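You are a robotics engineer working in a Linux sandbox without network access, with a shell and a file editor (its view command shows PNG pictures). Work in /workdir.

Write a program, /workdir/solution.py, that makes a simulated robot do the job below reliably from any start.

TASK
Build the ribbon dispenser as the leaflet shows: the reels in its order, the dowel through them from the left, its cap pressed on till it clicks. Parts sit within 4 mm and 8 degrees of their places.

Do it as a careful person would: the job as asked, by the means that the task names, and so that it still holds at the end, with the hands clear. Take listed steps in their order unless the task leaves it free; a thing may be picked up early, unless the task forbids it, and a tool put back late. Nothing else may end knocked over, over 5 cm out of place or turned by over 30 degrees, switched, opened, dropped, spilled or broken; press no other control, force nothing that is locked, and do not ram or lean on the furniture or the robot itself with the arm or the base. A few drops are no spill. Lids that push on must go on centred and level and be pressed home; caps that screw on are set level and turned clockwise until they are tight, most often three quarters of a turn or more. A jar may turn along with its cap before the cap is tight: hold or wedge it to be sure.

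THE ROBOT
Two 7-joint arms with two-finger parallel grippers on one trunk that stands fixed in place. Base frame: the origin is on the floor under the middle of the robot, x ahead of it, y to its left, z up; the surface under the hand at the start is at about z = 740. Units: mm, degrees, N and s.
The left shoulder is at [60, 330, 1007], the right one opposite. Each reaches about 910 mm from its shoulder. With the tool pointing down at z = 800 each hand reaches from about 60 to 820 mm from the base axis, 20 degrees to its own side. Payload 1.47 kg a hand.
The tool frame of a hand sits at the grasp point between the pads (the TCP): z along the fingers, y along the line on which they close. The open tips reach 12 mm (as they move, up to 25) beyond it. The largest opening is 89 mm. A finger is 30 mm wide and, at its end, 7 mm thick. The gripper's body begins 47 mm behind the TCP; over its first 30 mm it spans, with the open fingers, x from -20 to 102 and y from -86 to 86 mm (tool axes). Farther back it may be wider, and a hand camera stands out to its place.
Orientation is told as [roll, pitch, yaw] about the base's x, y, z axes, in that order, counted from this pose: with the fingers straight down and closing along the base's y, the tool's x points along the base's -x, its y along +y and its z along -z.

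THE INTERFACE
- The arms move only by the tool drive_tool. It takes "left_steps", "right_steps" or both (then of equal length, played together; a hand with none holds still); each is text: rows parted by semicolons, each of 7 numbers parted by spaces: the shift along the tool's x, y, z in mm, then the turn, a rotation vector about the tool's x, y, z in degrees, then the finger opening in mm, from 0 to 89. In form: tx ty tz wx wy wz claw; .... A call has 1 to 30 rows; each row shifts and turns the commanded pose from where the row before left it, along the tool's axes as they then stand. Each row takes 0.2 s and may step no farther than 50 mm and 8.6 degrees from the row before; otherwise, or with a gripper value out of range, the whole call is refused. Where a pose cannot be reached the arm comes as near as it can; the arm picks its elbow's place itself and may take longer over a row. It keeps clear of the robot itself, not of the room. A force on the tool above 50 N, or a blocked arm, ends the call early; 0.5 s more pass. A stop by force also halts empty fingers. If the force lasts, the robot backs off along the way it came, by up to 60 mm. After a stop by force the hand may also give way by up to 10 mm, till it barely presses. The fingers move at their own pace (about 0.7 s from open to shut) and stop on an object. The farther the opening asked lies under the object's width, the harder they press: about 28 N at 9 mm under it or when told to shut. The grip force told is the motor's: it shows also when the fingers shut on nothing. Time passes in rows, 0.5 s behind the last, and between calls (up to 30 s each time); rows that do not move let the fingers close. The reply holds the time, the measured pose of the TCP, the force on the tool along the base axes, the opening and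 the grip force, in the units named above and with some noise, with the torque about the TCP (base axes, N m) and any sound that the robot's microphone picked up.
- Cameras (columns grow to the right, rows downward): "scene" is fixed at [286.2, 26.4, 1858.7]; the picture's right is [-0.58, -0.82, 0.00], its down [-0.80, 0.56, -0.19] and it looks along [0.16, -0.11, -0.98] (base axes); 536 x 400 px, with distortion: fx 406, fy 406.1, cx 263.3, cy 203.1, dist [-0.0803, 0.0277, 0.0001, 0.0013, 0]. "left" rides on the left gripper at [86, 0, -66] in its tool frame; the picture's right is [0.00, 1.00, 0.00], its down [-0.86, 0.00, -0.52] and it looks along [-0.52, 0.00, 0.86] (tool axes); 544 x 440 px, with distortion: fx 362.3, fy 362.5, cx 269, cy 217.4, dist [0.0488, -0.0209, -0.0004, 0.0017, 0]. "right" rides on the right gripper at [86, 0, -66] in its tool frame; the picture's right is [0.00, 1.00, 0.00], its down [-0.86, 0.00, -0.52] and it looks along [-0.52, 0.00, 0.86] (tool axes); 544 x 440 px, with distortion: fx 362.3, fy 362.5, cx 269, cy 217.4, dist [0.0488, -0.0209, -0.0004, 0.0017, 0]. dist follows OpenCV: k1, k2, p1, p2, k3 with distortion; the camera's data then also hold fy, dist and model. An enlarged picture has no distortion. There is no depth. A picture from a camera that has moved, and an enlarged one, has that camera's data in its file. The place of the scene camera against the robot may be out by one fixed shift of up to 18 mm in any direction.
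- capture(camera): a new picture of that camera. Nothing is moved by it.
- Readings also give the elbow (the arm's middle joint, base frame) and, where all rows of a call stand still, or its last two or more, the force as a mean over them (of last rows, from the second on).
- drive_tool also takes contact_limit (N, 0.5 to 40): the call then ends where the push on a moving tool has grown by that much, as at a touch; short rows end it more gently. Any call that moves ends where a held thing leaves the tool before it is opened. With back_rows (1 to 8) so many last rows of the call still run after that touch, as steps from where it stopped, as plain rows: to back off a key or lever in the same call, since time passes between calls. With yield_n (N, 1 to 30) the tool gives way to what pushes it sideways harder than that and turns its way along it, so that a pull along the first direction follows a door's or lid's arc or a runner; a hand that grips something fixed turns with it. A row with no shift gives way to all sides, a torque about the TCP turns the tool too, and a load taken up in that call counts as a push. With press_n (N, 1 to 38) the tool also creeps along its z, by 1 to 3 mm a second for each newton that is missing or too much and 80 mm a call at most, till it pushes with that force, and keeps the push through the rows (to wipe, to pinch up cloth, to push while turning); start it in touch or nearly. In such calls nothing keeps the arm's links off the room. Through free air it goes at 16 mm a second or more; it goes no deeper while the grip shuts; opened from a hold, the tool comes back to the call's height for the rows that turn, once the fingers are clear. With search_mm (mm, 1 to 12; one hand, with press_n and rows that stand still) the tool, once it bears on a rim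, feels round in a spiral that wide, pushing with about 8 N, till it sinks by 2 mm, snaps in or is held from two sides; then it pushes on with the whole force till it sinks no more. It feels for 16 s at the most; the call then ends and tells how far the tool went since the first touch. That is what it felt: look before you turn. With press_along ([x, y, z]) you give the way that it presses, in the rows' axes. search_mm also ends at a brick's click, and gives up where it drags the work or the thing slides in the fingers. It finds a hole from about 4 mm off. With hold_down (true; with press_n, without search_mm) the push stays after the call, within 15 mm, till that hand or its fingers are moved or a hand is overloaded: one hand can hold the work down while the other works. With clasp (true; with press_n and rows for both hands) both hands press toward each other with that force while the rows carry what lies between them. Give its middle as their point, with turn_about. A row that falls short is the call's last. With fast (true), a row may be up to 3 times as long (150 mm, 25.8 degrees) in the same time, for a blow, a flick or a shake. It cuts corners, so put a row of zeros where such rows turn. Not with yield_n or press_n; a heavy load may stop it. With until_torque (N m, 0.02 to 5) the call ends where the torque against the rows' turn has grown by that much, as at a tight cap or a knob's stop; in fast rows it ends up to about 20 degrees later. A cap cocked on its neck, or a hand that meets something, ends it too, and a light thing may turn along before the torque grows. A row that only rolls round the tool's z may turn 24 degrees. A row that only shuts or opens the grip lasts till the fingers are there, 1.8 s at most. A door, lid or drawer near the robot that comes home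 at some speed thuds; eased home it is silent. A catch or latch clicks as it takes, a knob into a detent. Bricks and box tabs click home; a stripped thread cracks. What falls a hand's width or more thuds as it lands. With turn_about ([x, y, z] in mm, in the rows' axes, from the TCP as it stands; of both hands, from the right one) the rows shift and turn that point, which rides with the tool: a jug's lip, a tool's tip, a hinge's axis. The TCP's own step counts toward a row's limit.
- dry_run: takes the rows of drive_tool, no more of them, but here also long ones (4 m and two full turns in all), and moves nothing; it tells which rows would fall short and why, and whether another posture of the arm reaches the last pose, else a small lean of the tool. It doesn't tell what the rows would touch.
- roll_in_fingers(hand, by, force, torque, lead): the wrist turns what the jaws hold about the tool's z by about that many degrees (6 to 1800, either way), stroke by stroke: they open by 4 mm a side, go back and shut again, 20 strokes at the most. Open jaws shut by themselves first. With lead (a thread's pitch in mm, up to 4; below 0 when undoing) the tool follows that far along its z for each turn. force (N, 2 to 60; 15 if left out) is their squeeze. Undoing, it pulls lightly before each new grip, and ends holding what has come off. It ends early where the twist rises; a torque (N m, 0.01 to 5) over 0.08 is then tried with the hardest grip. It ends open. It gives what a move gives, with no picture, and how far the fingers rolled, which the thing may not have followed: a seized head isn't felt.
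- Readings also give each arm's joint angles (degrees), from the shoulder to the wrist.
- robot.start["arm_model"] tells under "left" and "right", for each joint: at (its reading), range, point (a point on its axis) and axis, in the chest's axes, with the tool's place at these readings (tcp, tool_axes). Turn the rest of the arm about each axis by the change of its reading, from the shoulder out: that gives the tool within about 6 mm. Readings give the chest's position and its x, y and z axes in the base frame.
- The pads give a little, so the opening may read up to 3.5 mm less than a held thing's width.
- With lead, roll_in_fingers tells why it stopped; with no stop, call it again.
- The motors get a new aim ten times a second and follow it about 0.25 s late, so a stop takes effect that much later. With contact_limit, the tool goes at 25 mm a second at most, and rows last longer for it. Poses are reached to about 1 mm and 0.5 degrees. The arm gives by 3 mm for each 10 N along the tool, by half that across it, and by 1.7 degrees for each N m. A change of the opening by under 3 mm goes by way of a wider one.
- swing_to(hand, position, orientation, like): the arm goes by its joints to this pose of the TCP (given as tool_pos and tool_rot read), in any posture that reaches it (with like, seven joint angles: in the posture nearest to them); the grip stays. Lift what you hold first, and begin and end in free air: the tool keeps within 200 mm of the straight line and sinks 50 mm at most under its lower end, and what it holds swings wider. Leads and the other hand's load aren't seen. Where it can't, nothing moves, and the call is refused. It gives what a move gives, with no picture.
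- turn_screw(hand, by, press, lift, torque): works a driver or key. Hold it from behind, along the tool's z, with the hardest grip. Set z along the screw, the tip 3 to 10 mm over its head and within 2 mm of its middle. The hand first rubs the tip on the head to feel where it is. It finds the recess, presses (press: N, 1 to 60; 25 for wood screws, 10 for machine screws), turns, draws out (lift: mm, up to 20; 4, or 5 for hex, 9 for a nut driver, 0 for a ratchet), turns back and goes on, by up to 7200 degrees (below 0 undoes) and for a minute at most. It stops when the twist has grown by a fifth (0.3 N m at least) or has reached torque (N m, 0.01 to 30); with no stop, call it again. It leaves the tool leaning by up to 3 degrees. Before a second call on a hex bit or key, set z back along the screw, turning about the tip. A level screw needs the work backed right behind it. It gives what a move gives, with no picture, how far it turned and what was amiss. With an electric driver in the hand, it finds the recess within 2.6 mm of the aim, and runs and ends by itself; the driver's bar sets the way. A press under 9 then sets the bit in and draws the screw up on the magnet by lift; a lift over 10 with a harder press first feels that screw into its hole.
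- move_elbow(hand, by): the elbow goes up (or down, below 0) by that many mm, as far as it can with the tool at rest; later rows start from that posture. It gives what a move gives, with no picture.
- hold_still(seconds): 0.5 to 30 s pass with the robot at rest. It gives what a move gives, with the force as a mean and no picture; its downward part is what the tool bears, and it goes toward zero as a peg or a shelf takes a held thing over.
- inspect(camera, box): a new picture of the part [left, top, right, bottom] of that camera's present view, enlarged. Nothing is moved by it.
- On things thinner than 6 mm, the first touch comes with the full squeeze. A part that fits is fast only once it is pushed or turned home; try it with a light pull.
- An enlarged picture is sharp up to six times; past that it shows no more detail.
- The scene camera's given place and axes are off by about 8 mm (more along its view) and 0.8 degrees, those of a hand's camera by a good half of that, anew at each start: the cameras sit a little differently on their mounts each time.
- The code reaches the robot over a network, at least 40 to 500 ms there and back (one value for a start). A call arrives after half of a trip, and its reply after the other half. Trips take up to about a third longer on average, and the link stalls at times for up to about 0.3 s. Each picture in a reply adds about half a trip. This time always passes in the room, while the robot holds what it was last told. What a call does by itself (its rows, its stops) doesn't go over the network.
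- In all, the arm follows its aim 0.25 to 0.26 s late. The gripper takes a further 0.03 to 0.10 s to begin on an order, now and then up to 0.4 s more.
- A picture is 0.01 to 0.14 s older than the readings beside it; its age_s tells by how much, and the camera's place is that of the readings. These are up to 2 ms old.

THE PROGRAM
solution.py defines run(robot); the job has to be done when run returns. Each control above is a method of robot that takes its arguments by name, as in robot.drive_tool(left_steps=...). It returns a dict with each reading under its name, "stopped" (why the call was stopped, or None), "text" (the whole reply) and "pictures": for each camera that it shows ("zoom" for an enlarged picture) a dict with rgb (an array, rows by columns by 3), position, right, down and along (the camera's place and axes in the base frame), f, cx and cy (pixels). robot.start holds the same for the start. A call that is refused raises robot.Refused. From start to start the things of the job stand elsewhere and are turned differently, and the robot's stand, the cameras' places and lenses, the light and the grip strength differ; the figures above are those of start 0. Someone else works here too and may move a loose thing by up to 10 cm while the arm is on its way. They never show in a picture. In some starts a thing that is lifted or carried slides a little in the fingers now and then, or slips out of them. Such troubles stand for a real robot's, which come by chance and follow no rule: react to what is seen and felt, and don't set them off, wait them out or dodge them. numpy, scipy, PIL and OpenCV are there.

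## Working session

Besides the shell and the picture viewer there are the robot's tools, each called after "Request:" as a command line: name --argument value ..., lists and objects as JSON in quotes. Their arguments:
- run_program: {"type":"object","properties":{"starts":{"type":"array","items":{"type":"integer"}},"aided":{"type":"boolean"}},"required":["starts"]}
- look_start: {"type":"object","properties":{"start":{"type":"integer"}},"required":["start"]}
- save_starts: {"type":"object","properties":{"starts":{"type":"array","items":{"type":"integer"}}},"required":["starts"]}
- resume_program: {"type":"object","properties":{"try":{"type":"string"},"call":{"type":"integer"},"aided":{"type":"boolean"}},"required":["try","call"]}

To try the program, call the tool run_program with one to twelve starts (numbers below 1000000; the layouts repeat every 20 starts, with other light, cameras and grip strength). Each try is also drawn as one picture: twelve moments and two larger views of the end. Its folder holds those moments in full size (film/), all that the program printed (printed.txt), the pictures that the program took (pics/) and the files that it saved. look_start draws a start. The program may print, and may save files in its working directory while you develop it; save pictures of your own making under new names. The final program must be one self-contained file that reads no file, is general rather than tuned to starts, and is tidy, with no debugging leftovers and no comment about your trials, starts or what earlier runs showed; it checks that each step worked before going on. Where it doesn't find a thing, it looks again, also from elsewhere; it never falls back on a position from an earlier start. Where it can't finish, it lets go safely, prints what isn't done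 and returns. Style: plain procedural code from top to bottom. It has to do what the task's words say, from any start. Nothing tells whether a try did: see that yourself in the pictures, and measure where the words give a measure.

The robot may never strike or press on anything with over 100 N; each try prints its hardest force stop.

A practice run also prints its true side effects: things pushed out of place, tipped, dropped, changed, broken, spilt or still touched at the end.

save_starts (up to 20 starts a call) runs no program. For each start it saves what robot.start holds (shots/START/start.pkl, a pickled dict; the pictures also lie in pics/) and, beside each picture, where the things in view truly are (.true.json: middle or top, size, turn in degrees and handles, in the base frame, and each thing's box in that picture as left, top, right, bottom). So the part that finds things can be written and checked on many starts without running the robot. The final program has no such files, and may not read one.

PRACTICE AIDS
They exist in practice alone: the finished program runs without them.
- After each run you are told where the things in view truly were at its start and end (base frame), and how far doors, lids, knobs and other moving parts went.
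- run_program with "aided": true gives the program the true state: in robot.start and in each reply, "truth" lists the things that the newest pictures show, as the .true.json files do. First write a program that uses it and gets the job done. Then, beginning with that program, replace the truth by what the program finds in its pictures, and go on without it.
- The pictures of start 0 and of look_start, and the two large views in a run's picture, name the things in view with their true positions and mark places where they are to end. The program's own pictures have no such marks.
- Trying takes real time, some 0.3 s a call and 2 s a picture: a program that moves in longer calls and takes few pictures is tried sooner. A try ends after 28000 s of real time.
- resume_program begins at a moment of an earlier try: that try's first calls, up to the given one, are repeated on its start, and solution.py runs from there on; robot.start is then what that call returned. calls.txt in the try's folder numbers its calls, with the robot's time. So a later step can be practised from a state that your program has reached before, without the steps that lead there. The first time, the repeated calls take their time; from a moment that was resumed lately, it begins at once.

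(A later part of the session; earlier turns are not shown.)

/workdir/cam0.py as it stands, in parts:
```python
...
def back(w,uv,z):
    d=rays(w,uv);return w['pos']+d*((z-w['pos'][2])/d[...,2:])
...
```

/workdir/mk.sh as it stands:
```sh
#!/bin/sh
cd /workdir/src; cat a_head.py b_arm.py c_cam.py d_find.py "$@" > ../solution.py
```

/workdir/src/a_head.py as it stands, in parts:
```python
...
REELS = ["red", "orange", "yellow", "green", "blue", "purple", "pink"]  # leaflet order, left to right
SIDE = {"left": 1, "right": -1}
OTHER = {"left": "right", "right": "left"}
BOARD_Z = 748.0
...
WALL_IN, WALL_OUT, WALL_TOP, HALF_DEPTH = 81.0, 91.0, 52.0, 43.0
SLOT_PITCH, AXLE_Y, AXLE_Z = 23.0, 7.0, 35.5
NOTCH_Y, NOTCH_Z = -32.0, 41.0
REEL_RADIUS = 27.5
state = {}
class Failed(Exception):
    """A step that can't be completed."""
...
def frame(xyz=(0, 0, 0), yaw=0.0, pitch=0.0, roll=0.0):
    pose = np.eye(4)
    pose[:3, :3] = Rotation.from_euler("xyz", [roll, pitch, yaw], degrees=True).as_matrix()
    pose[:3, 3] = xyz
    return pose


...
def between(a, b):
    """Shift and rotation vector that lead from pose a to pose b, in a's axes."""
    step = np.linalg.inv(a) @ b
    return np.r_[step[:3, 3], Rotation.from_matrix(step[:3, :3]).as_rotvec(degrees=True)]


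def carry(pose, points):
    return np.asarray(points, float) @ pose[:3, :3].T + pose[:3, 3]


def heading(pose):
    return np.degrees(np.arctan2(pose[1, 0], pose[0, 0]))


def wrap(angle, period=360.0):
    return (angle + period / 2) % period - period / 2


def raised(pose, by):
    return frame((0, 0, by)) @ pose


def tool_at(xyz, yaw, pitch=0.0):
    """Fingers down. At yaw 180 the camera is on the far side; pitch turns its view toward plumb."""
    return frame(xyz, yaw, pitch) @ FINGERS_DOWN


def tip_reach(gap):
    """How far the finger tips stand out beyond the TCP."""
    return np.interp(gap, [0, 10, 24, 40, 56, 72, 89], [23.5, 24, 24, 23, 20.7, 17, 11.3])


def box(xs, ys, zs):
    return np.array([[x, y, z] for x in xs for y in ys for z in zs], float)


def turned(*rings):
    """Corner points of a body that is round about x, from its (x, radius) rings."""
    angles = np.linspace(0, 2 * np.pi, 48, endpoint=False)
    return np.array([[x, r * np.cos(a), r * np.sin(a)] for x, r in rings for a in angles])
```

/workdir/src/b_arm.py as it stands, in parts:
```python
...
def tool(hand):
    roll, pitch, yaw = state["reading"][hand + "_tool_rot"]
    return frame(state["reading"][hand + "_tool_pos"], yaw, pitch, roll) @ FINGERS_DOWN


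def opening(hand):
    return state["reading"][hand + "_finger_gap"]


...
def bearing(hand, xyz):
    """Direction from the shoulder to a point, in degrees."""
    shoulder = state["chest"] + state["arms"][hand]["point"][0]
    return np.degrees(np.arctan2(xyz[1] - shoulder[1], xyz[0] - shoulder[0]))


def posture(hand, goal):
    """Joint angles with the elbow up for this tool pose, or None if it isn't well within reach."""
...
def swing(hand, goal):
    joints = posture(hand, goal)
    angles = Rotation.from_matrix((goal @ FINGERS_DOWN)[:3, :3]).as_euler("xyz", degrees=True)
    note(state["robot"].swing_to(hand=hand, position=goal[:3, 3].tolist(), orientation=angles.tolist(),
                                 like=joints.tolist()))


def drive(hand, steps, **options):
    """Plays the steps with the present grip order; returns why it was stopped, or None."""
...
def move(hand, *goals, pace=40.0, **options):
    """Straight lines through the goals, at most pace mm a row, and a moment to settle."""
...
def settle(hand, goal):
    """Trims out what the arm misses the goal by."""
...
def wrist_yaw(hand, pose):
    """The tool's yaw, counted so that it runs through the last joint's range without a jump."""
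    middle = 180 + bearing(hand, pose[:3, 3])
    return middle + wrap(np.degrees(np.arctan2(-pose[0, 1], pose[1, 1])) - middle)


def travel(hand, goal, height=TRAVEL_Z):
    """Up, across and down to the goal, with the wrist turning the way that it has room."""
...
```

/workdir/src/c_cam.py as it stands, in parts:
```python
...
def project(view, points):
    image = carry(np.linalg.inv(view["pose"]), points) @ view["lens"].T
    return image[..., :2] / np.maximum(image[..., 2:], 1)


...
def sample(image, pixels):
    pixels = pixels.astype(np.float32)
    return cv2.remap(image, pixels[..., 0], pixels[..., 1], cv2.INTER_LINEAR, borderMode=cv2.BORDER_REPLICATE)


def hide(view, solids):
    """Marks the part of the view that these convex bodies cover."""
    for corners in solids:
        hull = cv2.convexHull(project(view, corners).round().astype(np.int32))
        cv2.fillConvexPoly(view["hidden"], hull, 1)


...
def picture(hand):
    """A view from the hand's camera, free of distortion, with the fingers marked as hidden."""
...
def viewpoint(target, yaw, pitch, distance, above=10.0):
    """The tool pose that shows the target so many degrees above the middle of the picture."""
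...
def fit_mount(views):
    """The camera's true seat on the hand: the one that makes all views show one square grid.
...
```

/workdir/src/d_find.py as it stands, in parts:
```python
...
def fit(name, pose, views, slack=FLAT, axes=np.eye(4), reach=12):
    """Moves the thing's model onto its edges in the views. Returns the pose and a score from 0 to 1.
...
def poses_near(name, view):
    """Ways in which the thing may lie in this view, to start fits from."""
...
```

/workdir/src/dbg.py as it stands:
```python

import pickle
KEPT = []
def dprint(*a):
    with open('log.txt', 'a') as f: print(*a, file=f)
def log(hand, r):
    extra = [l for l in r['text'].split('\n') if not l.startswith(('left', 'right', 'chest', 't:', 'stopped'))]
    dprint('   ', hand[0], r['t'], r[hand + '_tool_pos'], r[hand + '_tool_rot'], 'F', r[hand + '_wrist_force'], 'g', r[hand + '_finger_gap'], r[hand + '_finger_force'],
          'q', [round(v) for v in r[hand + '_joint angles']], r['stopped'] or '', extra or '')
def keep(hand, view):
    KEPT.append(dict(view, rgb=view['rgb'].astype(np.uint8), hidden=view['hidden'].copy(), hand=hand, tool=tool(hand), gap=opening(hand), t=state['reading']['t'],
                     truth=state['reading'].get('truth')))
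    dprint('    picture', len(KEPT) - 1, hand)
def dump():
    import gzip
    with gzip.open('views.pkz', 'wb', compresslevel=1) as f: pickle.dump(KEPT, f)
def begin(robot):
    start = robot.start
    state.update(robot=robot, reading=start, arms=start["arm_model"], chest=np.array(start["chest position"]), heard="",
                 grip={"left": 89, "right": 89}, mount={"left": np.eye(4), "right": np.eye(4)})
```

```bash
cd /workdir/src; cat > e_look.py <<'E'

# ---------------------------------------------------------------- looking

def find_board():
    """Finds the dark board by the bright table around it."""
    scale = 4.0
    across, ahead = np.meshgrid(np.arange(-800, 800, scale), np.arange(100, 950, scale))
    points = np.dstack([ahead, across, np.full(ahead.shape, BOARD_Z)])
    steps = []
    for x in (470, 380, 540):
        for hand in SIDE:
            travel(hand, viewpoint((x + 85, 230 * SIDE[hand], BOARD_Z), 180, 31, 470))
            view = picture(hand)
            light = np.where(view["hidden"] > 0, np.nan, np.log(view["rgb"].mean(2) + 5)).astype(np.float32)
            light[[0, -1]] = light[:, [0, -1]] = np.nan
            plan = sample(light, project(view, points))
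            steps.append([np.nan_to_num(np.roll(plan, -2, k) - np.roll(plan, 2, k)).clip(-0.5, 0.5) for k in (0, 1)])
        brighter = np.sum(steps, 0).clip(-0.5, 0.5)
        rim = np.array([(u, 0) for u in (-175, 175)])[:, None] + np.linspace((0, -390), (0, 390), 60)
        ends = np.array([(0, v) for v in (-390, 390)])[:, None] + np.linspace((-175, 0), (175, 0), 30)
        best = (0.0, None)
        for yaw in np.arange(-8, 8.1, 1):
            score = 0
            for axis, sides in enumerate((rim, ends)):
                kernel = np.zeros((121, 221), np.float32)
                for sign, side in zip((-1, 1), sides):
                    cells = (side @ frame(yaw=yaw)[:2, :2].T / scale).round().astype(int) + (60, 110)
                    kernel[cells[:, 0], cells[:, 1]] = sign / 90
                score = score + cv2.filter2D(brighter[axis], -1, kernel, borderType=cv2.BORDER_CONSTANT)
            score = cv2.GaussianBlur(score, (0, 0), 1.5)
            if score.max() > best[0]:
                best = (score.max(), frame(points[np.unravel_index(score.argmax(), score.shape)], yaw))
        dprint("board", round(float(best[0]), 2), show(best[1]))  # DEBUG
        if best[0] > 0.35:
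            state["board"] = best[1]
            return
    raise Failed("the project board was not found")


def calibrate(hand):
    park(OTHER[hand])
    for x, y in ((-30, 60), (-50, 160), (-20, 230)):
        target = carry(state["board"], (x, y * SIDE[hand], 0))
        views = []
        for turn, pitch, distance in ((-70, 10, 230), (0, 20, 260), (55, 0, 200)):
            travel(hand, viewpoint(target, 180 + turn * SIDE[hand], pitch, distance))
            views.append(picture(hand))
        mount, yaw, share = fit_mount(views)
        dprint("mount", hand, between(np.eye(4), mount).round(2), round(yaw, 2), round(share, 2))  # DEBUG
        if share > 0.5:
            state["mount"][hand] = mount
            state["board"] = frame(state["board"][:3, 3], yaw)
            return
    raise Failed(f"the {hand} camera could not be calibrated on the board's grid")


def near_hand(xyz):
    return "left" if xyz[1] > np.clip(state["board"][1, 3], -60, 60) else "right"


def first_in_reach(hand, poses):
    for pose in poses:
        if posture(hand, pose) is not None:
            return pose
    raise Failed(f"a pose is out of the {hand} arm's reach")


def yaws_across(hand, pose):
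    """The two tool yaws that put the fingers on a thing's two ends, the handier one first."""
    middle = 180 + bearing(hand, pose[:3, 3]) / 2
    return sorted((heading(pose) - 90, heading(pose) + 90), key=lambda yaw: abs(wrap(yaw - middle)))


def look_at(hand, target, yaws, distance, above=10.0):
    park(OTHER[hand])
    travel(hand, first_in_reach(hand, (viewpoint(target, yaw, pitch, distance, above)
                                       for pitch in (20, 30, 40) for yaw in (*yaws, 180 + bearing(hand, target)))))
    return picture(hand)


def slot(stand, reel):
    return stand @ frame((SLOT_PITCH * (REELS.index(reel) - 3), AXLE_Y, AXLE_Z))


def notch_contrast(view, stand):
    """How much darker the walls' tops are where this pose has the notches than at the back."""
    spots = box((-84, -83, 83, 84), (NOTCH_Y - 2, NOTCH_Y + 2, -NOTCH_Y - 2, -NOTCH_Y + 2), (WALL_TOP,))
    light = np.log(sample(view["rgb"], project(view, carry(stand, spots))[None])[0].mean(1) + 5)
    return light[spots[:, 1] > 0].mean() - light[spots[:, 1] < 0].mean()


def fit_stand(view, start):
    """The stand's pose and score, leaving out the edges that the parts in it cover."""
    view = {**view, "hidden": view["hidden"].copy()}
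    for name in state["fitted"]:
        radius = 14 if name in ("dowel", "cap") else 0
        if name in REELS:
            hide(view, [carry(slot(start, name), turned((-12, 31), (12, 31)))])
        elif radius:
            hide(view, [carry(start @ frame((0, AXLE_Y, AXLE_Z)), turned((side * 91, radius), (side * 115, radius)))
                        for side in (-1, 1)])
    pose, score = fit("stand", start, [view])
    return pose, score * np.clip(0.9 + notch_contrast(view, pose), 0.7, 1)


def find(name, view, hint=None):
    """The thing's pose in this view or None. A hint is tried before the whole view is searched."""
    def attempt(start):
        return fit_stand(view, start) if name == "stand" else fit(name, start, [view], reach=18)

    pose, score = attempt(hint) if hint is not None else (None, 0.0)
    if score < 0.8:
        pose, score = max([(pose, score)] + [attempt(start) for start in poses_near(name, view)], key=lambda r: r[1])
    dprint("find", name, round(float(score), 2), show(pose))  # DEBUG
    return pose if score > (0.7 if name == "stand" else 0.55) else None


def search(name, hands=tuple(SIDE)):
    """Looks over the board part by part until the thing is seen; notes its rough pose."""
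    for view in state["overview"]:
        pose = find(name, view)
        if pose is not None and name not in state["seen"]:
            state["seen"][name] = pose
            return
    state["overview"] = []
    for x, distance in ((40, 390), (-90, 330), (110, 330)):
        for y in (0, 230, -230):
            target = carry(state["board"], (x, y, 0))
            hand = near_hand(target) if len(hands) > 1 else hands[0]
            view = look_at(hand, target, [180], distance)
            state["overview"].append(view)
            pose = find(name, view)
            if pose is not None:
                state["seen"][name] = pose
                return
    raise Failed(f"the {name} was not found")


def locate(name, hand=None):
    """Takes a close look at the thing from above. Returns the hand that looked, the pose and the view."""
    distance = {"stand": 235, "dowel": 240, "bar": 220}.get(name, 190)
    if name not in state["seen"]:
        search(name)
    for _ in range(6):
        hint = state["seen"][name]
        looker = hand or near_hand(hint[:3, 3])
        target = hint[:3, 3] + (0, 0, 26 if name == "stand" else 0)
        view = look_at(looker, target, yaws_across(looker, hint), distance)
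        pose = find(name, view, hint)
        if pose is None:
            state["overview"] = []
            search(name, [hand] if hand else tuple(SIDE))
            continue
        state["seen"][name] = pose
        if np.linalg.norm(pose[:3, 3] - hint[:3, 3]) < 20:
            return looker, pose, view
    raise Failed(f"the {name} could not be located")

E
cat > f_steps.py <<'E'

# ---------------------------------------------------------------- handling

WIDTH = {"stand": 10, "dowel": 24, "cap": 24, "bar": 10, **{reel: 18 for reel in REELS}}


def along_tool(pose, by):
    return pose @ frame((0, 0, by))


def holds(hand, name):
    return -4.5 < opening(hand) - WIDTH[name] < 2


def take(hand, name, grasp, gap):
    """Comes down on the grasp pose and shuts the fingers. Tells whether they hold the thing."""
    state["grip"][hand] = gap
    travel(hand, along_tool(grasp, -45), height=BOARD_Z + 120)
    settle(hand, along_tool(grasp, -45))
    if not move(hand, grasp, pace=6, contact_limit=6):
        settle(hand, grasp)
        grip(hand, 0)
        if holds(hand, name):
            return True
        grip(hand, gap)
    move(hand, along_tool(tool(hand), -50))
    return False


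def let_go(hand, gap):
    grip(hand, gap)
    move(hand, raised(tool(hand), 45), pace=15)


def building_place():
    """Between the racks and the parts' rests, facing the robot, as near its middle as may be."""
    return state["board"] @ frame((-15, np.clip(-state["board"][1, 3], -85, 5), 0), -90)


def place_stand():
    goal = building_place()
    for _ in range(5):
        _, stand, _ = locate("stand")
        off = between(goal, stand)
        if np.linalg.norm(off[:2]) < 12 and abs(off[5]) < 6:
            return
        options = []
        for hand in SIDE:
            for end in (-1, 1):
                for yaw in (90, -90):
                    hold = tool_at((86 * end, 0, WALL_TOP), yaw)
                    for part in (1, 0.5):
                        aim = goal @ frame(yaw=off[5] * (1 - part))
                        joints = [posture(hand, raised(pose @ hold, up)) for pose in (stand, aim) for up in (0, 80)]
                        if all(j is not None for j in joints):
                            outside = carry(np.linalg.inv(state["board"]) @ stand, (110 * end, 0, 0))
                            camera = carry(np.linalg.inv(state["board"]) @ stand @ hold, (102, 0, 0))
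                            cost = (max(abs(j[6]) for j in joints) / 10 + 40 * (1 - part) + max(0, camera[0] - 200)
                                    + max(0, abs(outside[1]) - 130) * (outside[0] > 30) + max(0, 60 - joints[0][3]))
                            options.append((cost, hand, hold, aim))
        if not options:
            raise Failed("the stand is out of reach")
        _, hand, hold, aim = min(options, key=lambda option: option[0])
        _, seen, _ = locate("stand", hand)
        if np.linalg.norm(between(stand, seen)[:2]) > 10 or not take(hand, "stand", seen @ hold, 34):
            continue
        start, end = raised(tool(hand), 72), raised(aim @ hold, 72)
        turn = wrist_yaw(hand, end) - wrist_yaw(hand, start)
        path = [frame(seen[:3, 3] + part * (aim[:3, 3] - seen[:3, 3]) + (0, 0, 72), heading(seen) + part * turn) @ hold
                for part in np.linspace(0, 1, 2 + int(abs(turn) // 15))]
        move(hand, *path, raised(aim @ hold, 15), pace=25)
        move(hand, raised(aim @ hold, -2), pace=3, contact_limit=5)
        let_go(hand, 34)
        state["seen"]["stand"] = aim
    raise Failed("the stand could not be set facing the robot")


def place_reel(reel):
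    hand, pose, _ = locate(reel)
    hold = frame((0, 0, -REEL_RADIUS + 10 - tip_reach(18)))
    grasp = first_in_reach(hand, (tool_at(pose[:3, 3], yaw, pitch) @ hold
                                  for pitch in (15, 30) for yaw in yaws_across(hand, pose)))
    if not take(hand, reel, grasp, 36):
        return False
    held = np.linalg.inv(tool(hand)) @ pose
    held[1, 3] = 0
    move(hand, raised(tool(hand), 45), pace=15)
    _, stand, view = locate("stand", hand)
    if not holds(hand, reel):
        return False
    pose, score = fit(reel, tool(hand) @ held, [view], (6, 0.3, 6, 0, 0, 0), tool(hand), 18)
    dprint("held", score, show(held), show(np.linalg.inv(tool(hand)) @ pose))  # DEBUG
    centre = carry(np.linalg.inv(tool(hand)), pose[:3, 3])
    # The fingers don't fit between two reels: they stop just over the neighbours and the reel slides home.
    seat = slot(stand, reel)
    goal = tool_at(seat[:3, 3], yaws_across(hand, seat)[0]) @ frame((-centre[0], 0, -centre[2]))
    if state["fitted"]:
        goal[2, 3] = max(goal[2, 3], seat[2, 3] + REEL_RADIUS + tip_reach(18) + 0.7)
    move(hand, raised(goal, 50))
    move(hand, raised(goal, 14))
    settle(hand, raised(goal, 14))
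    move(hand, goal, pace=3, contact_limit=4)
    let_go(hand, 24)
    state["fitted"].append(reel)
    state["grip"][hand] = 89
    _, stand, view = locate("stand", hand)
    pose, score = fit(reel, slot(stand, reel), [view], (3, 5, 0, 0, 3, 3), stand, 8)
    dprint("seated", reel, score, between(slot(stand, reel), pose).round(1))  # DEBUG
    return True


def thread_dowel():
    _, pose, _ = locate("dowel", "left")
    grasp = pose @ tool_at((-106, 0, tip_reach(24) - 9), 0)
    if not take("left", "dowel", grasp, 44):
        return False
    held = np.linalg.inv(tool("left")) @ pose
    move("left", raised(tool("left"), 60), pace=15)
    stand = state["seen"]["stand"]
    home = frame((-WALL_OUT + 89, AXLE_Y, AXLE_Z))
    ready = frame((-210, 0, 0)) @ home
    travel("left", stand @ ready @ np.linalg.inv(held), height=BOARD_Z + 100)
    views = [picture("left")]
    for pitch, x in ((45, -90), (20, -40), (0, -110)):
        travel("right", viewpoint(carry(stand, (x, 0, 26)), 180, pitch, 235))
        views.append(picture("right"))
    stand, _ = fit_stand(views[2], stand)
    pose, score = fit("dowel", tool("left") @ held, views, (3, 3, 3, 0, 2, 2), tool("left") @ held, 10)
    dprint("dowel", score, between(tool("left") @ held, pose).round(2), between(stand @ ready, pose).round(2), show(stand))  # DEBUG
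    held = np.linalg.inv(tool("left")) @ pose
    state["grip"]["right"] = 0
    press = stand @ tool_at((89, 0, WALL_TOP + tip_reach(0)), -90)
    travel("right", raised(press, 12))
    move("right", raised(press, -6), pace=2, contact_limit=8)
    settle("left", stand @ ready @ np.linalg.inv(held))
    for x in (-140, -70, -10, 0):
        if move("left", stand @ frame((x, 0, 0)) @ home @ np.linalg.inv(held), pace=5, contact_limit=6):
            break
    dprint("in", between(stand @ home, tool("left") @ held).round(1))  # DEBUG
    move("right", raised(tool("right"), 40))
    state["grip"]["right"] = 89
    state["fitted"].append("dowel")
    state["seen"]["stand"] = stand
    return True


def press_cap():
    global park
    old, park = park, lambda hand: None
    _, pose, _ = locate("cap", "right")
    stand = state["seen"]["stand"]
    pose = frame(pose[:3, 3], heading(state["board"]) - 90)
    grasp = pose @ tool_at((6, 0, tip_reach(24) - 3), 180)
    if not take("right", "cap", grasp, 40):
        return False
    held = np.linalg.inv(tool("right")) @ pose
    move("right", raised(tool("right"), 50), pace=15)
    home = frame((WALL_OUT + 11, AXLE_Y, AXLE_Z))
    travel("right", stand @ frame((30, 0, 0)) @ home @ np.linalg.inv(held), height=BOARD_Z + 90)
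    settle("right", stand @ frame((30, 0, 0)) @ home @ np.linalg.inv(held))
    picture("right")
    move("right", stand @ frame((10, 0, 0)) @ home @ np.linalg.inv(held), pace=3, contact_limit=5)
    for k in range(8):
        drive("right", [np.array([-2.0, 0, 0, 0, 0, 0]), np.zeros(6), np.zeros(6)])
        dprint("   L", state["reading"]["left_wrist_force"], state["reading"]["left_tool_pos"])
        if "click" in state["heard"] or abs(state["reading"]["right_wrist_force"][1]) > 30:
            break
    picture("right")
    for k in range(4):
        drive("right", [np.array([2.0, 0, 0, 0, 0, 0]), np.zeros(6), np.zeros(6)])
        if state["reading"]["right_wrist_force"][1] > 4:
            break
    let_go("right", 40)
    let_go("left", 44)
    park = old
    state["fitted"].append("cap")
    state["grip"] = {"left": 89, "right": 89}
    return True


def place_bar():
    hand, pose, _ = locate("bar")
    grasp = first_in_reach(hand, (pose @ tool_at((0, 0, tip_reach(10) - 2.5), yaw)
                                  for yaw in sorted((0, 180), key=lambda y: abs(wrap(heading(pose) + y - 180 - bearing(hand, pose[:3, 3]))))))
    if not take(hand, "bar", grasp, 28):
        return False
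    held = np.linalg.inv(tool(hand)) @ pose
    move(hand, raised(tool(hand), 70), pace=15)
    _, stand, view = locate("stand", hand)
    pose, score = fit("bar", tool(hand) @ held, [view], (2, 0.3, 2, 0, 2, 0.3), tool(hand), 10)
    dprint("held", score, show(held), show(np.linalg.inv(tool(hand)) @ pose))  # DEBUG
    held[1, 3] = 0
    home = stand @ frame((0, NOTCH_Y, NOTCH_Z + 5), 0 if abs(wrap(heading(stand) - heading(grasp @ held))) < 90 else 180)
    goal = home @ np.linalg.inv(held)
    travel(hand, raised(goal, 16))
    settle(hand, raised(goal, 16))
    picture(hand)
    move(hand, goal, pace=1.5, contact_limit=4)
    dprint("bar", between(goal, tool(hand)).round(1))  # DEBUG
    let_go(hand, 14)
    state["grip"][hand] = 89
    locate("stand", hand)
    return True


def run(robot):
    start = robot.start
    state.update(robot=robot, reading=start, arms=start["arm_model"], chest=np.array(start["chest position"]), heard="",
                 grip={"left": 89, "right": 89}, mount={"left": np.eye(4), "right": np.eye(4)},
                 seen={}, overview=[], fitted=[])
    try:
        for hand in SIDE:
            swing(hand, tool_at((420, 330 * SIDE[hand], 1100), 180, 20))
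        find_board()
        for hand in SIDE:
            calibrate(hand)
        place_stand()
        for reel in REELS:
            place_reel(reel)
        thread_dowel()
        press_cap()
        place_bar()
        for hand in SIDE:
            park(hand)
    except Failed as failure:
        print("Not done:", failure)
    finally:  # DEBUG
        dump()  # DEBUG
E
cat >> dbg.py <<'E'
def show(p):
    return None if p is None else (p[:3, 3].round(1).tolist(), Rotation.from_matrix(p[:3, :3]).as_euler('xyz', degrees=True).round(1).tolist())
E
cd ..; ./mk.sh e_look.py dbg.py f_steps.py; python3 -c "import solution"
```

```text
(no output)
```

Request:
run_program --starts '[8]'

```text
start 8: the program ran to its end; ended at 576 s after 332 calls; force stops 0; side effects: none; picture: runs/008_start8/film.png
truly, at the start (base frame, mm): ribbon stand middle [540.0, -34.0, 774.0], turned 91.0 degrees; red satin reel middle [651.0, 261.0, 781.0], turned -176.0 degrees; orange satin reel middle [651.0, -261.0, 781.0], turned -176.0 degrees; yellow satin reel middle [651.0, 171.0, 781.0], turned -176.0 degrees; green satin reel middle [651.0, 306.0, 781.0], turned -176.0 degrees; blue satin reel middle [651.0, -306.0, 781.0], turned -176.0 degrees; purple satin reel middle [651.0, -216.0, 781.0], turned -176.0 degrees; pink satin reel middle [651.0, 216.0, 781.0], turned -176.0 degrees; long dowel middle [496.0, 212.0, 765.0], turned -86.0 degrees; guide bar middle [436.0, -31.0, 761.0], turned -90.0 degrees; dowel cap middle [496.0, -252.0, 764.0], turned -90.0 degrees; grey project board middle [541.0, -11.0, 757.0], turned -90.0 degrees; leaflet middle [881.0, 76.0, 873.0], turned -97.0 degrees
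truly, at the end (base frame, mm): ribbon stand middle [527.0, -8.0, 774.0], turned -89.0 degrees; red satin reel middle [535.0, 61.0, 781.0], turned -179.0 degrees; orange satin reel middle [533.0, 38.0, 782.0], turned -179.0 degrees; yellow satin reel middle [534.0, 15.0, 782.0], turned -179.0 degrees; green satin reel middle [535.0, -8.0, 782.0], turned -179.0 degrees; blue satin reel middle [536.0, -33.0, 781.0], turned -179.0 degrees; purple satin reel middle [535.0, -55.0, 782.0], turned -179.0 degrees; pink satin reel middle [534.0, -79.0, 782.0], turned 180.0 degrees; long dowel middle [534.0, -3.0, 781.0], turned 0.0 degrees; guide bar middle [495.0, -9.0, 793.0], turned -89.0 degrees; dowel cap middle [535.0, -111.0, 780.0], turned 7.0 degrees; grey project board middle [541.0, -11.0, 757.0], turned -90.0 degrees
```

```bash
cd /workdir; L=runs/008_start8/log.txt; grep -E '^(board|mount|held|seated|dowel|in|bar)' $L; sed -n '/^dowel/,$p' $L | cut -c1-190 | sed 's/q \[[^]]*\]//' | head -70
```

```text
board 0.7 ([540.0, -12.0, 748.0], [0.0, 0.0, 1.0])
mount left [-0.36 -0.5  -3.74  0.24  0.14  0.36] -0.17 0.82
mount right [-0.2   3.19 -3.05  0.17  0.33 -0.09] 0.36 0.83
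held 0.9746835 ([-0.3, 0.0, 41.2], [-165.0, 0.1, -90.0]) ([1.1, 0.3, 39.8], [-165.0, 0.1, -90.0])
seated red 0.9310345 [ 0.2  2.3  0.   0.   2.1 -0.3]
held 0.9535107 ([-0.0, 0.0, 41.2], [-164.8, 0.3, -89.9]) ([2.0, 0.1, 39.7], [-164.8, 0.3, -89.9])
seated orange 0.93969715 [-0.3  1.4  0.   0.  -0.1  0.8]
held 0.9586783 ([-0.1, 0.0, 41.6], [-165.1, -0.2, -90.1]) ([0.7, 0.4, 39.6], [-165.1, -0.2, -90.1])
seated yellow 0.9866362 [-1.   2.2  0.   0.   3.4  0.1]
held 0.8875 ([0.7, 0.0, 41.7], [-164.9, 0.0, -90.1]) ([1.4, 0.1, 40.4], [-164.9, 0.0, -90.1])
seated green 0.9876097 [ 0.5  2.3  0.   0.  -0.1 -0.3]
held 1.0 ([-0.5, 0.0, 41.9], [-165.1, -0.1, -90.0]) ([0.2, 0.1, 40.5], [-165.1, -0.1, -90.0])
seated blue 0.87058824 [ 3.4  2.2  0.   0.  -4.1 -0.1]
held 0.9732156 ([0.4, 0.0, 42.3], [-165.0, -0.1, -89.8]) ([1.5, 0.0, 40.6], [-165.0, -0.1, -89.8])
seated purple 0.8447033 [ 1.9  2.1  0.  -0.  -1.5 -0.3]
held 0.95164615 ([0.4, 0.0, 42.0], [-165.1, 0.1, -90.2]) ([1.7, 0.3, 39.4], [-165.1, 0.1, -90.2])
seated pink 0.5785767 [ 1.8  1.2  0.  -0.   0.2  0. ]
dowel 0.91591775 [ 0.22 -1.15 -0.3   0.    0.08  0.52] [-0.76 -0.09 -0.6   0.1   0.08 -0.04] ([525.6, -6.3, 748.0], [0.0, 0.0, -89.1])
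in [-0.5  0.   0.6 -0.1 -0.4  0.1]
held 0.862666 ([0.1, -0.5, 20.9], [-179.9, -0.0, 0.4]) ([0.2, 0.3, 21.0], [-179.9, 0.8, -0.2])
bar [  0.6  -0.2 -10.   -0.3   0.1   0.1]
dowel 0.91591775 [ 0.22 -1.15 -0.3   0.    0.08  0.52] [-0.76 -0.09 -0.6   0.1   0.08 -0.04] ([525.6, -6.3, 748.0], [0.0, 0.0, -89.1])
    r 416.9 [526.5, -94.3, 837.8] [0.2, 0.0, -179.1] F [0.7, 0.5, 0.0] g 0.0 22.6   
    r 419.5 [527.2, -95.4, 825.1] [0.1, 0.0, -179.1] F [-0.8, 0.2, 0.2] g 0.0 22.6  stopped in row 10 (right hand): the force on the tool changed by as much 
    l 420.4 [529.8, 312.9, 798.2] [0.2, 0.2, -89.3] F [-0.2, -0.5, 0.7] g 23.3 27.5   
    l 421.4 [529.5, 311.0, 799.1] [0.2, 0.2, -89.3] F [0.3, 0.7, -0.5] g 23.3 28.0   
    l 422.4 [529.7, 312.5, 799.1] [-0.2, 0.0, -89.3] F [1.0, -0.4, 0.0] g 23.3 27.9   
    l 426.6 [530.4, 241.5, 799.2] [0.2, 0.2, -89.2] F [0.4, -0.3, -0.4] g 23.3 27.9   
    l 430.6 [531.2, 171.6, 798.6] [0.2, 0.2, -89.2] F [0.1, 0.1, -0.2] g 23.3 28.1   
    l 434.1 [533.6, 111.3, 799.5] [0.0, -0.1, -89.4] F [-0.6, 0.5, -2.7] g 23.3 27.6   
    l 435.7 [532.8, 102.7, 798.7] [0.0, -0.3, -89.2] F [1.2, -0.6, -1.9] g 23.3 28.1   
in [-0.5  0.   0.6 -0.1 -0.4  0.1]
    r 437.3 [527.0, -96.0, 864.8] [0.2, 0.0, -179.1] F [-0.8, -0.5, 0.5] g 0.0 22.9   
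find cap 1.0 ([495.4, -251.6, 764.0], [0.0, 0.0, 90.6])
    r 440.6 [440.7, -252.2, 861.6] [-0.2, 20.2, -179.5] F [-0.2, 0.8, -0.4] g 88.5 0.0   
    picture 43 right
find cap 1.0 ([495.6, -251.6, 764.0], [0.0, 0.0, 90.4])
    r 444.7 [495.6, -257.5, 830.1] [0.2, -0.2, 90.4] F [-0.3, -1.0, 0.2] g 39.7 0.1   
    r 445.7 [495.6, -257.5, 830.1] [0.0, 0.3, 90.4] F [0.3, 0.4, -0.5] g 39.7 0.1   
    r 446.7 [495.7, -257.6, 830.1] [0.2, -0.2, 90.4] F [0.1, -0.1, 0.1] g 39.7 0.2   
    r 447.8 [495.7, -257.8, 830.0] [-0.3, 0.0, 90.3] F [-0.2, 0.1, -0.5] g 39.7 0.0   
    r 450.7 [495.5, -257.5, 785.0] [0.2, 0.2, 90.3] F [0.0, 0.6, -0.4] g 39.7 0.0   
    r 451.7 [495.4, -257.5, 785.0] [-0.2, 0.0, 90.4] F [0.8, 0.5, 0.7] g 39.7 0.1   
    r 452.7 [495.4, -257.5, 785.0] [-0.2, 0.0, 90.3] F [-0.4, -0.8, 0.9] g 39.7 0.1   
    r 453.6 [495.5, -257.5, 784.9] [0.5, -0.2, 90.3] F [0.8, -0.5, -0.3] g 39.7 0.0   
    r 454.8 [495.5, -257.5, 784.9] [0.5, -0.2, 90.3] F [-0.2, 0.7, 0.3] g 24.1 27.5   
    r 456.8 [496.4, -258.1, 834.7] [0.5, -0.2, 90.4] F [0.9, 0.7, -0.1] g 24.1 27.5   
    r 459.1 [535.3, -143.7, 804.1] [0.2, 0.1, 90.8] F [0.4, -0.4, -0.4] g 24.1 28.4   
    r 460.1 [534.2, -144.3, 805.0] [0.4, -0.4, 90.8] F [-0.2, -0.5, -0.4] g 24.1 27.6   
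    r 461.1 [534.2, -144.3, 805.0] [0.4, -0.4, 90.8] F [0.1, 0.0, 0.4] g 24.1 27.9   
    r 462.0 [534.3, -144.3, 804.0] [0.9, -0.2, 90.8] F [0.3, 0.0, 0.0] g 24.1 27.7   
    picture 44 right
    r 464.7 [534.3, -123.9, 804.0] [0.2, 0.1, 90.7] F [-0.3, -1.2, -2.1] g 24.1 27.3   
    r 465.9 [534.4, -121.7, 803.3] [0.2, 0.1, 90.7] F [0.4, -1.3, -1.1] g 24.1 27.4   
   L [-0.1, 1.8, -0.4] [532.6, 102.5, 798.6]
    r 467.1 [533.7, -120.1, 803.7] [0.2, 0.2, 90.7] F [1.2, -1.4, -2.1] g 24.1 27.9   
   L [-0.2, 1.0, 0.2] [532.6, 102.4, 799.2]
    r 468.2 [533.8, -117.7, 803.3] [0.2, 0.0, 90.7] F [-0.1, -0.5, -2.0] g 24.1 27.8   
   L [0.1, -0.3, -1.4] [532.4, 102.2, 798.9]
    r 469.4 [534.0, -116.3, 803.6] [0.2, 0.1, 90.7] F [1.0, -2.6, -1.3] g 24.1 27.4   
   L [-0.2, 2.3, -1.1] [532.6, 103.0, 798.9]
    r 470.6 [534.4, -115.3, 803.7] [0.2, 0.2, 90.7] F [0.6, -3.4, -2.2] g 24.1 27.8   
   L [0.6, 4.3, -1.1] [532.7, 104.0, 798.6]
    r 471.7 [534.7, -114.3, 803.1] [0.2, 0.3, 90.6] F [0.6, -4.9, -2.5] g 24.1 27.7   
   L [-0.7, 4.6, -0.5] [532.8, 105.0, 798.5]
    r 472.9 [534.7, -113.1, 803.1] [0.2, 0.3, 90.6] F [1.5, -6.0, -1.7] g 24.1 28.1   
   L [-0.4, 5.9, -1.2] [532.7, 105.7, 798.3]
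    r 474.1 [534.6, -112.2, 803.3] [0.2, 0.4, 90.6] F [0.6, -7.4, -1.9] g 24.1 27.8   
   L [-0.6, 6.5, -1.6] [533.1, 106.6, 797.9]
    picture 45 right
    r 475.4 [534.7, -112.9, 803.3] [0.3, 0.4, 90.6] F [0.5, -5.5, -1.3] g 24.1 27.5   
    r 476.5 [534.3, -113.8, 803.6] [0.2, 0.3, 90.6] F [0.5, -3.7, -0.6] g 24.1 27.7   
    r 477.7 [534.2, -114.7, 803.3] [0.2, 0.2, 90.7] F [0.1, -2.6, -1.3] g 24.1 27.9   
    r 478.9 [533.8, -116.1, 803.5] [0.2, 0.1, 90.7] F [1.0, -3.1, -0.4] g 24.1 27.8   
    r 480.1 [533.6, -115.5, 803.9] [0.2, 0.1, 90.7] F [-0.7, -0.2, -0.4] g 39.8 0.0   
    r 481.9 [534.2, -115.7, 849.3] [0.2, 0.1, 90.7] F [0.4, -0.1, 0.6] g 39.8 0.0   
    l 483.1 [533.1, 102.3, 799.1] [0.2, 0.2, -89.0] F [-0.9, 0.0, -0.6] g 44.1 0.0   
    l 485.1 [533.2, 103.2, 843.9] [0.2, 0.2, -89.0] F [0.2, -0.5, 0.2] g 44.1 0.1   
find bar 0.63 ([436.5, -30.8, 761.0], [0.0, 0.0, 89.8])
    l 490.9 [380.6, 430.0, 999.2] [0.1, -0.1, 179.8] F [-0.6, -0.1, -0.7] g 88.8 0.1   
    r 495.1 [382.6, -31.4, 890.9] [-0.1, 19.8, 180.0] F [0.8, -0.3, -0.8] g 88.9 0.1   
    picture 46 right
find bar 0.97 ([435.6, -30.5, 761.0], [0.0, 0.0, 90.4])
    r 499.9 [435.3, -29.8, 826.7] [0.1, 0.0, -89.7] F [-0.5, 0.1, 0.3] g 27.5 0.1   
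    r 500.9 [435.7, -30.7, 827.6] [0.1, 0.0, -89.7] F [-0.2, 0.1, 0.7] g 27.5 0.1   
    r 503.8 [434.8, -30.8, 782.5] [0.1, 0.0, -89.7] F [0.0, 0.2, -0.1] g 27.5 0.1   
    r 504.8 [435.9, -30.4, 782.9] [-0.4, -0.2, -89.7] F [-0.7, 0.4, -0.3] g 27.5 0.0   
    r 505.7 [435.8, -30.4, 783.0] [0.1, 0.0, -89.7] F [0.1, 0.2, 0.4] g 27.5 0.1   
    r 506.7 [436.0, -30.5, 782.0] [0.1, 0.0, -89.7] F [0.4, -0.2, -0.7] g 27.5 0.0   
    r 508.1 [436.0, -30.5, 781.9] [0.1, 0.0, -89.2] F [0.5, -0.3, -1.3] g 10.0 27.8   
    r 510.2 [436.3, -31.1, 851.9] [0.1, 0.0, -89.2] F [0.2, 0.7, 0.7] g 10.0 27.5   
```

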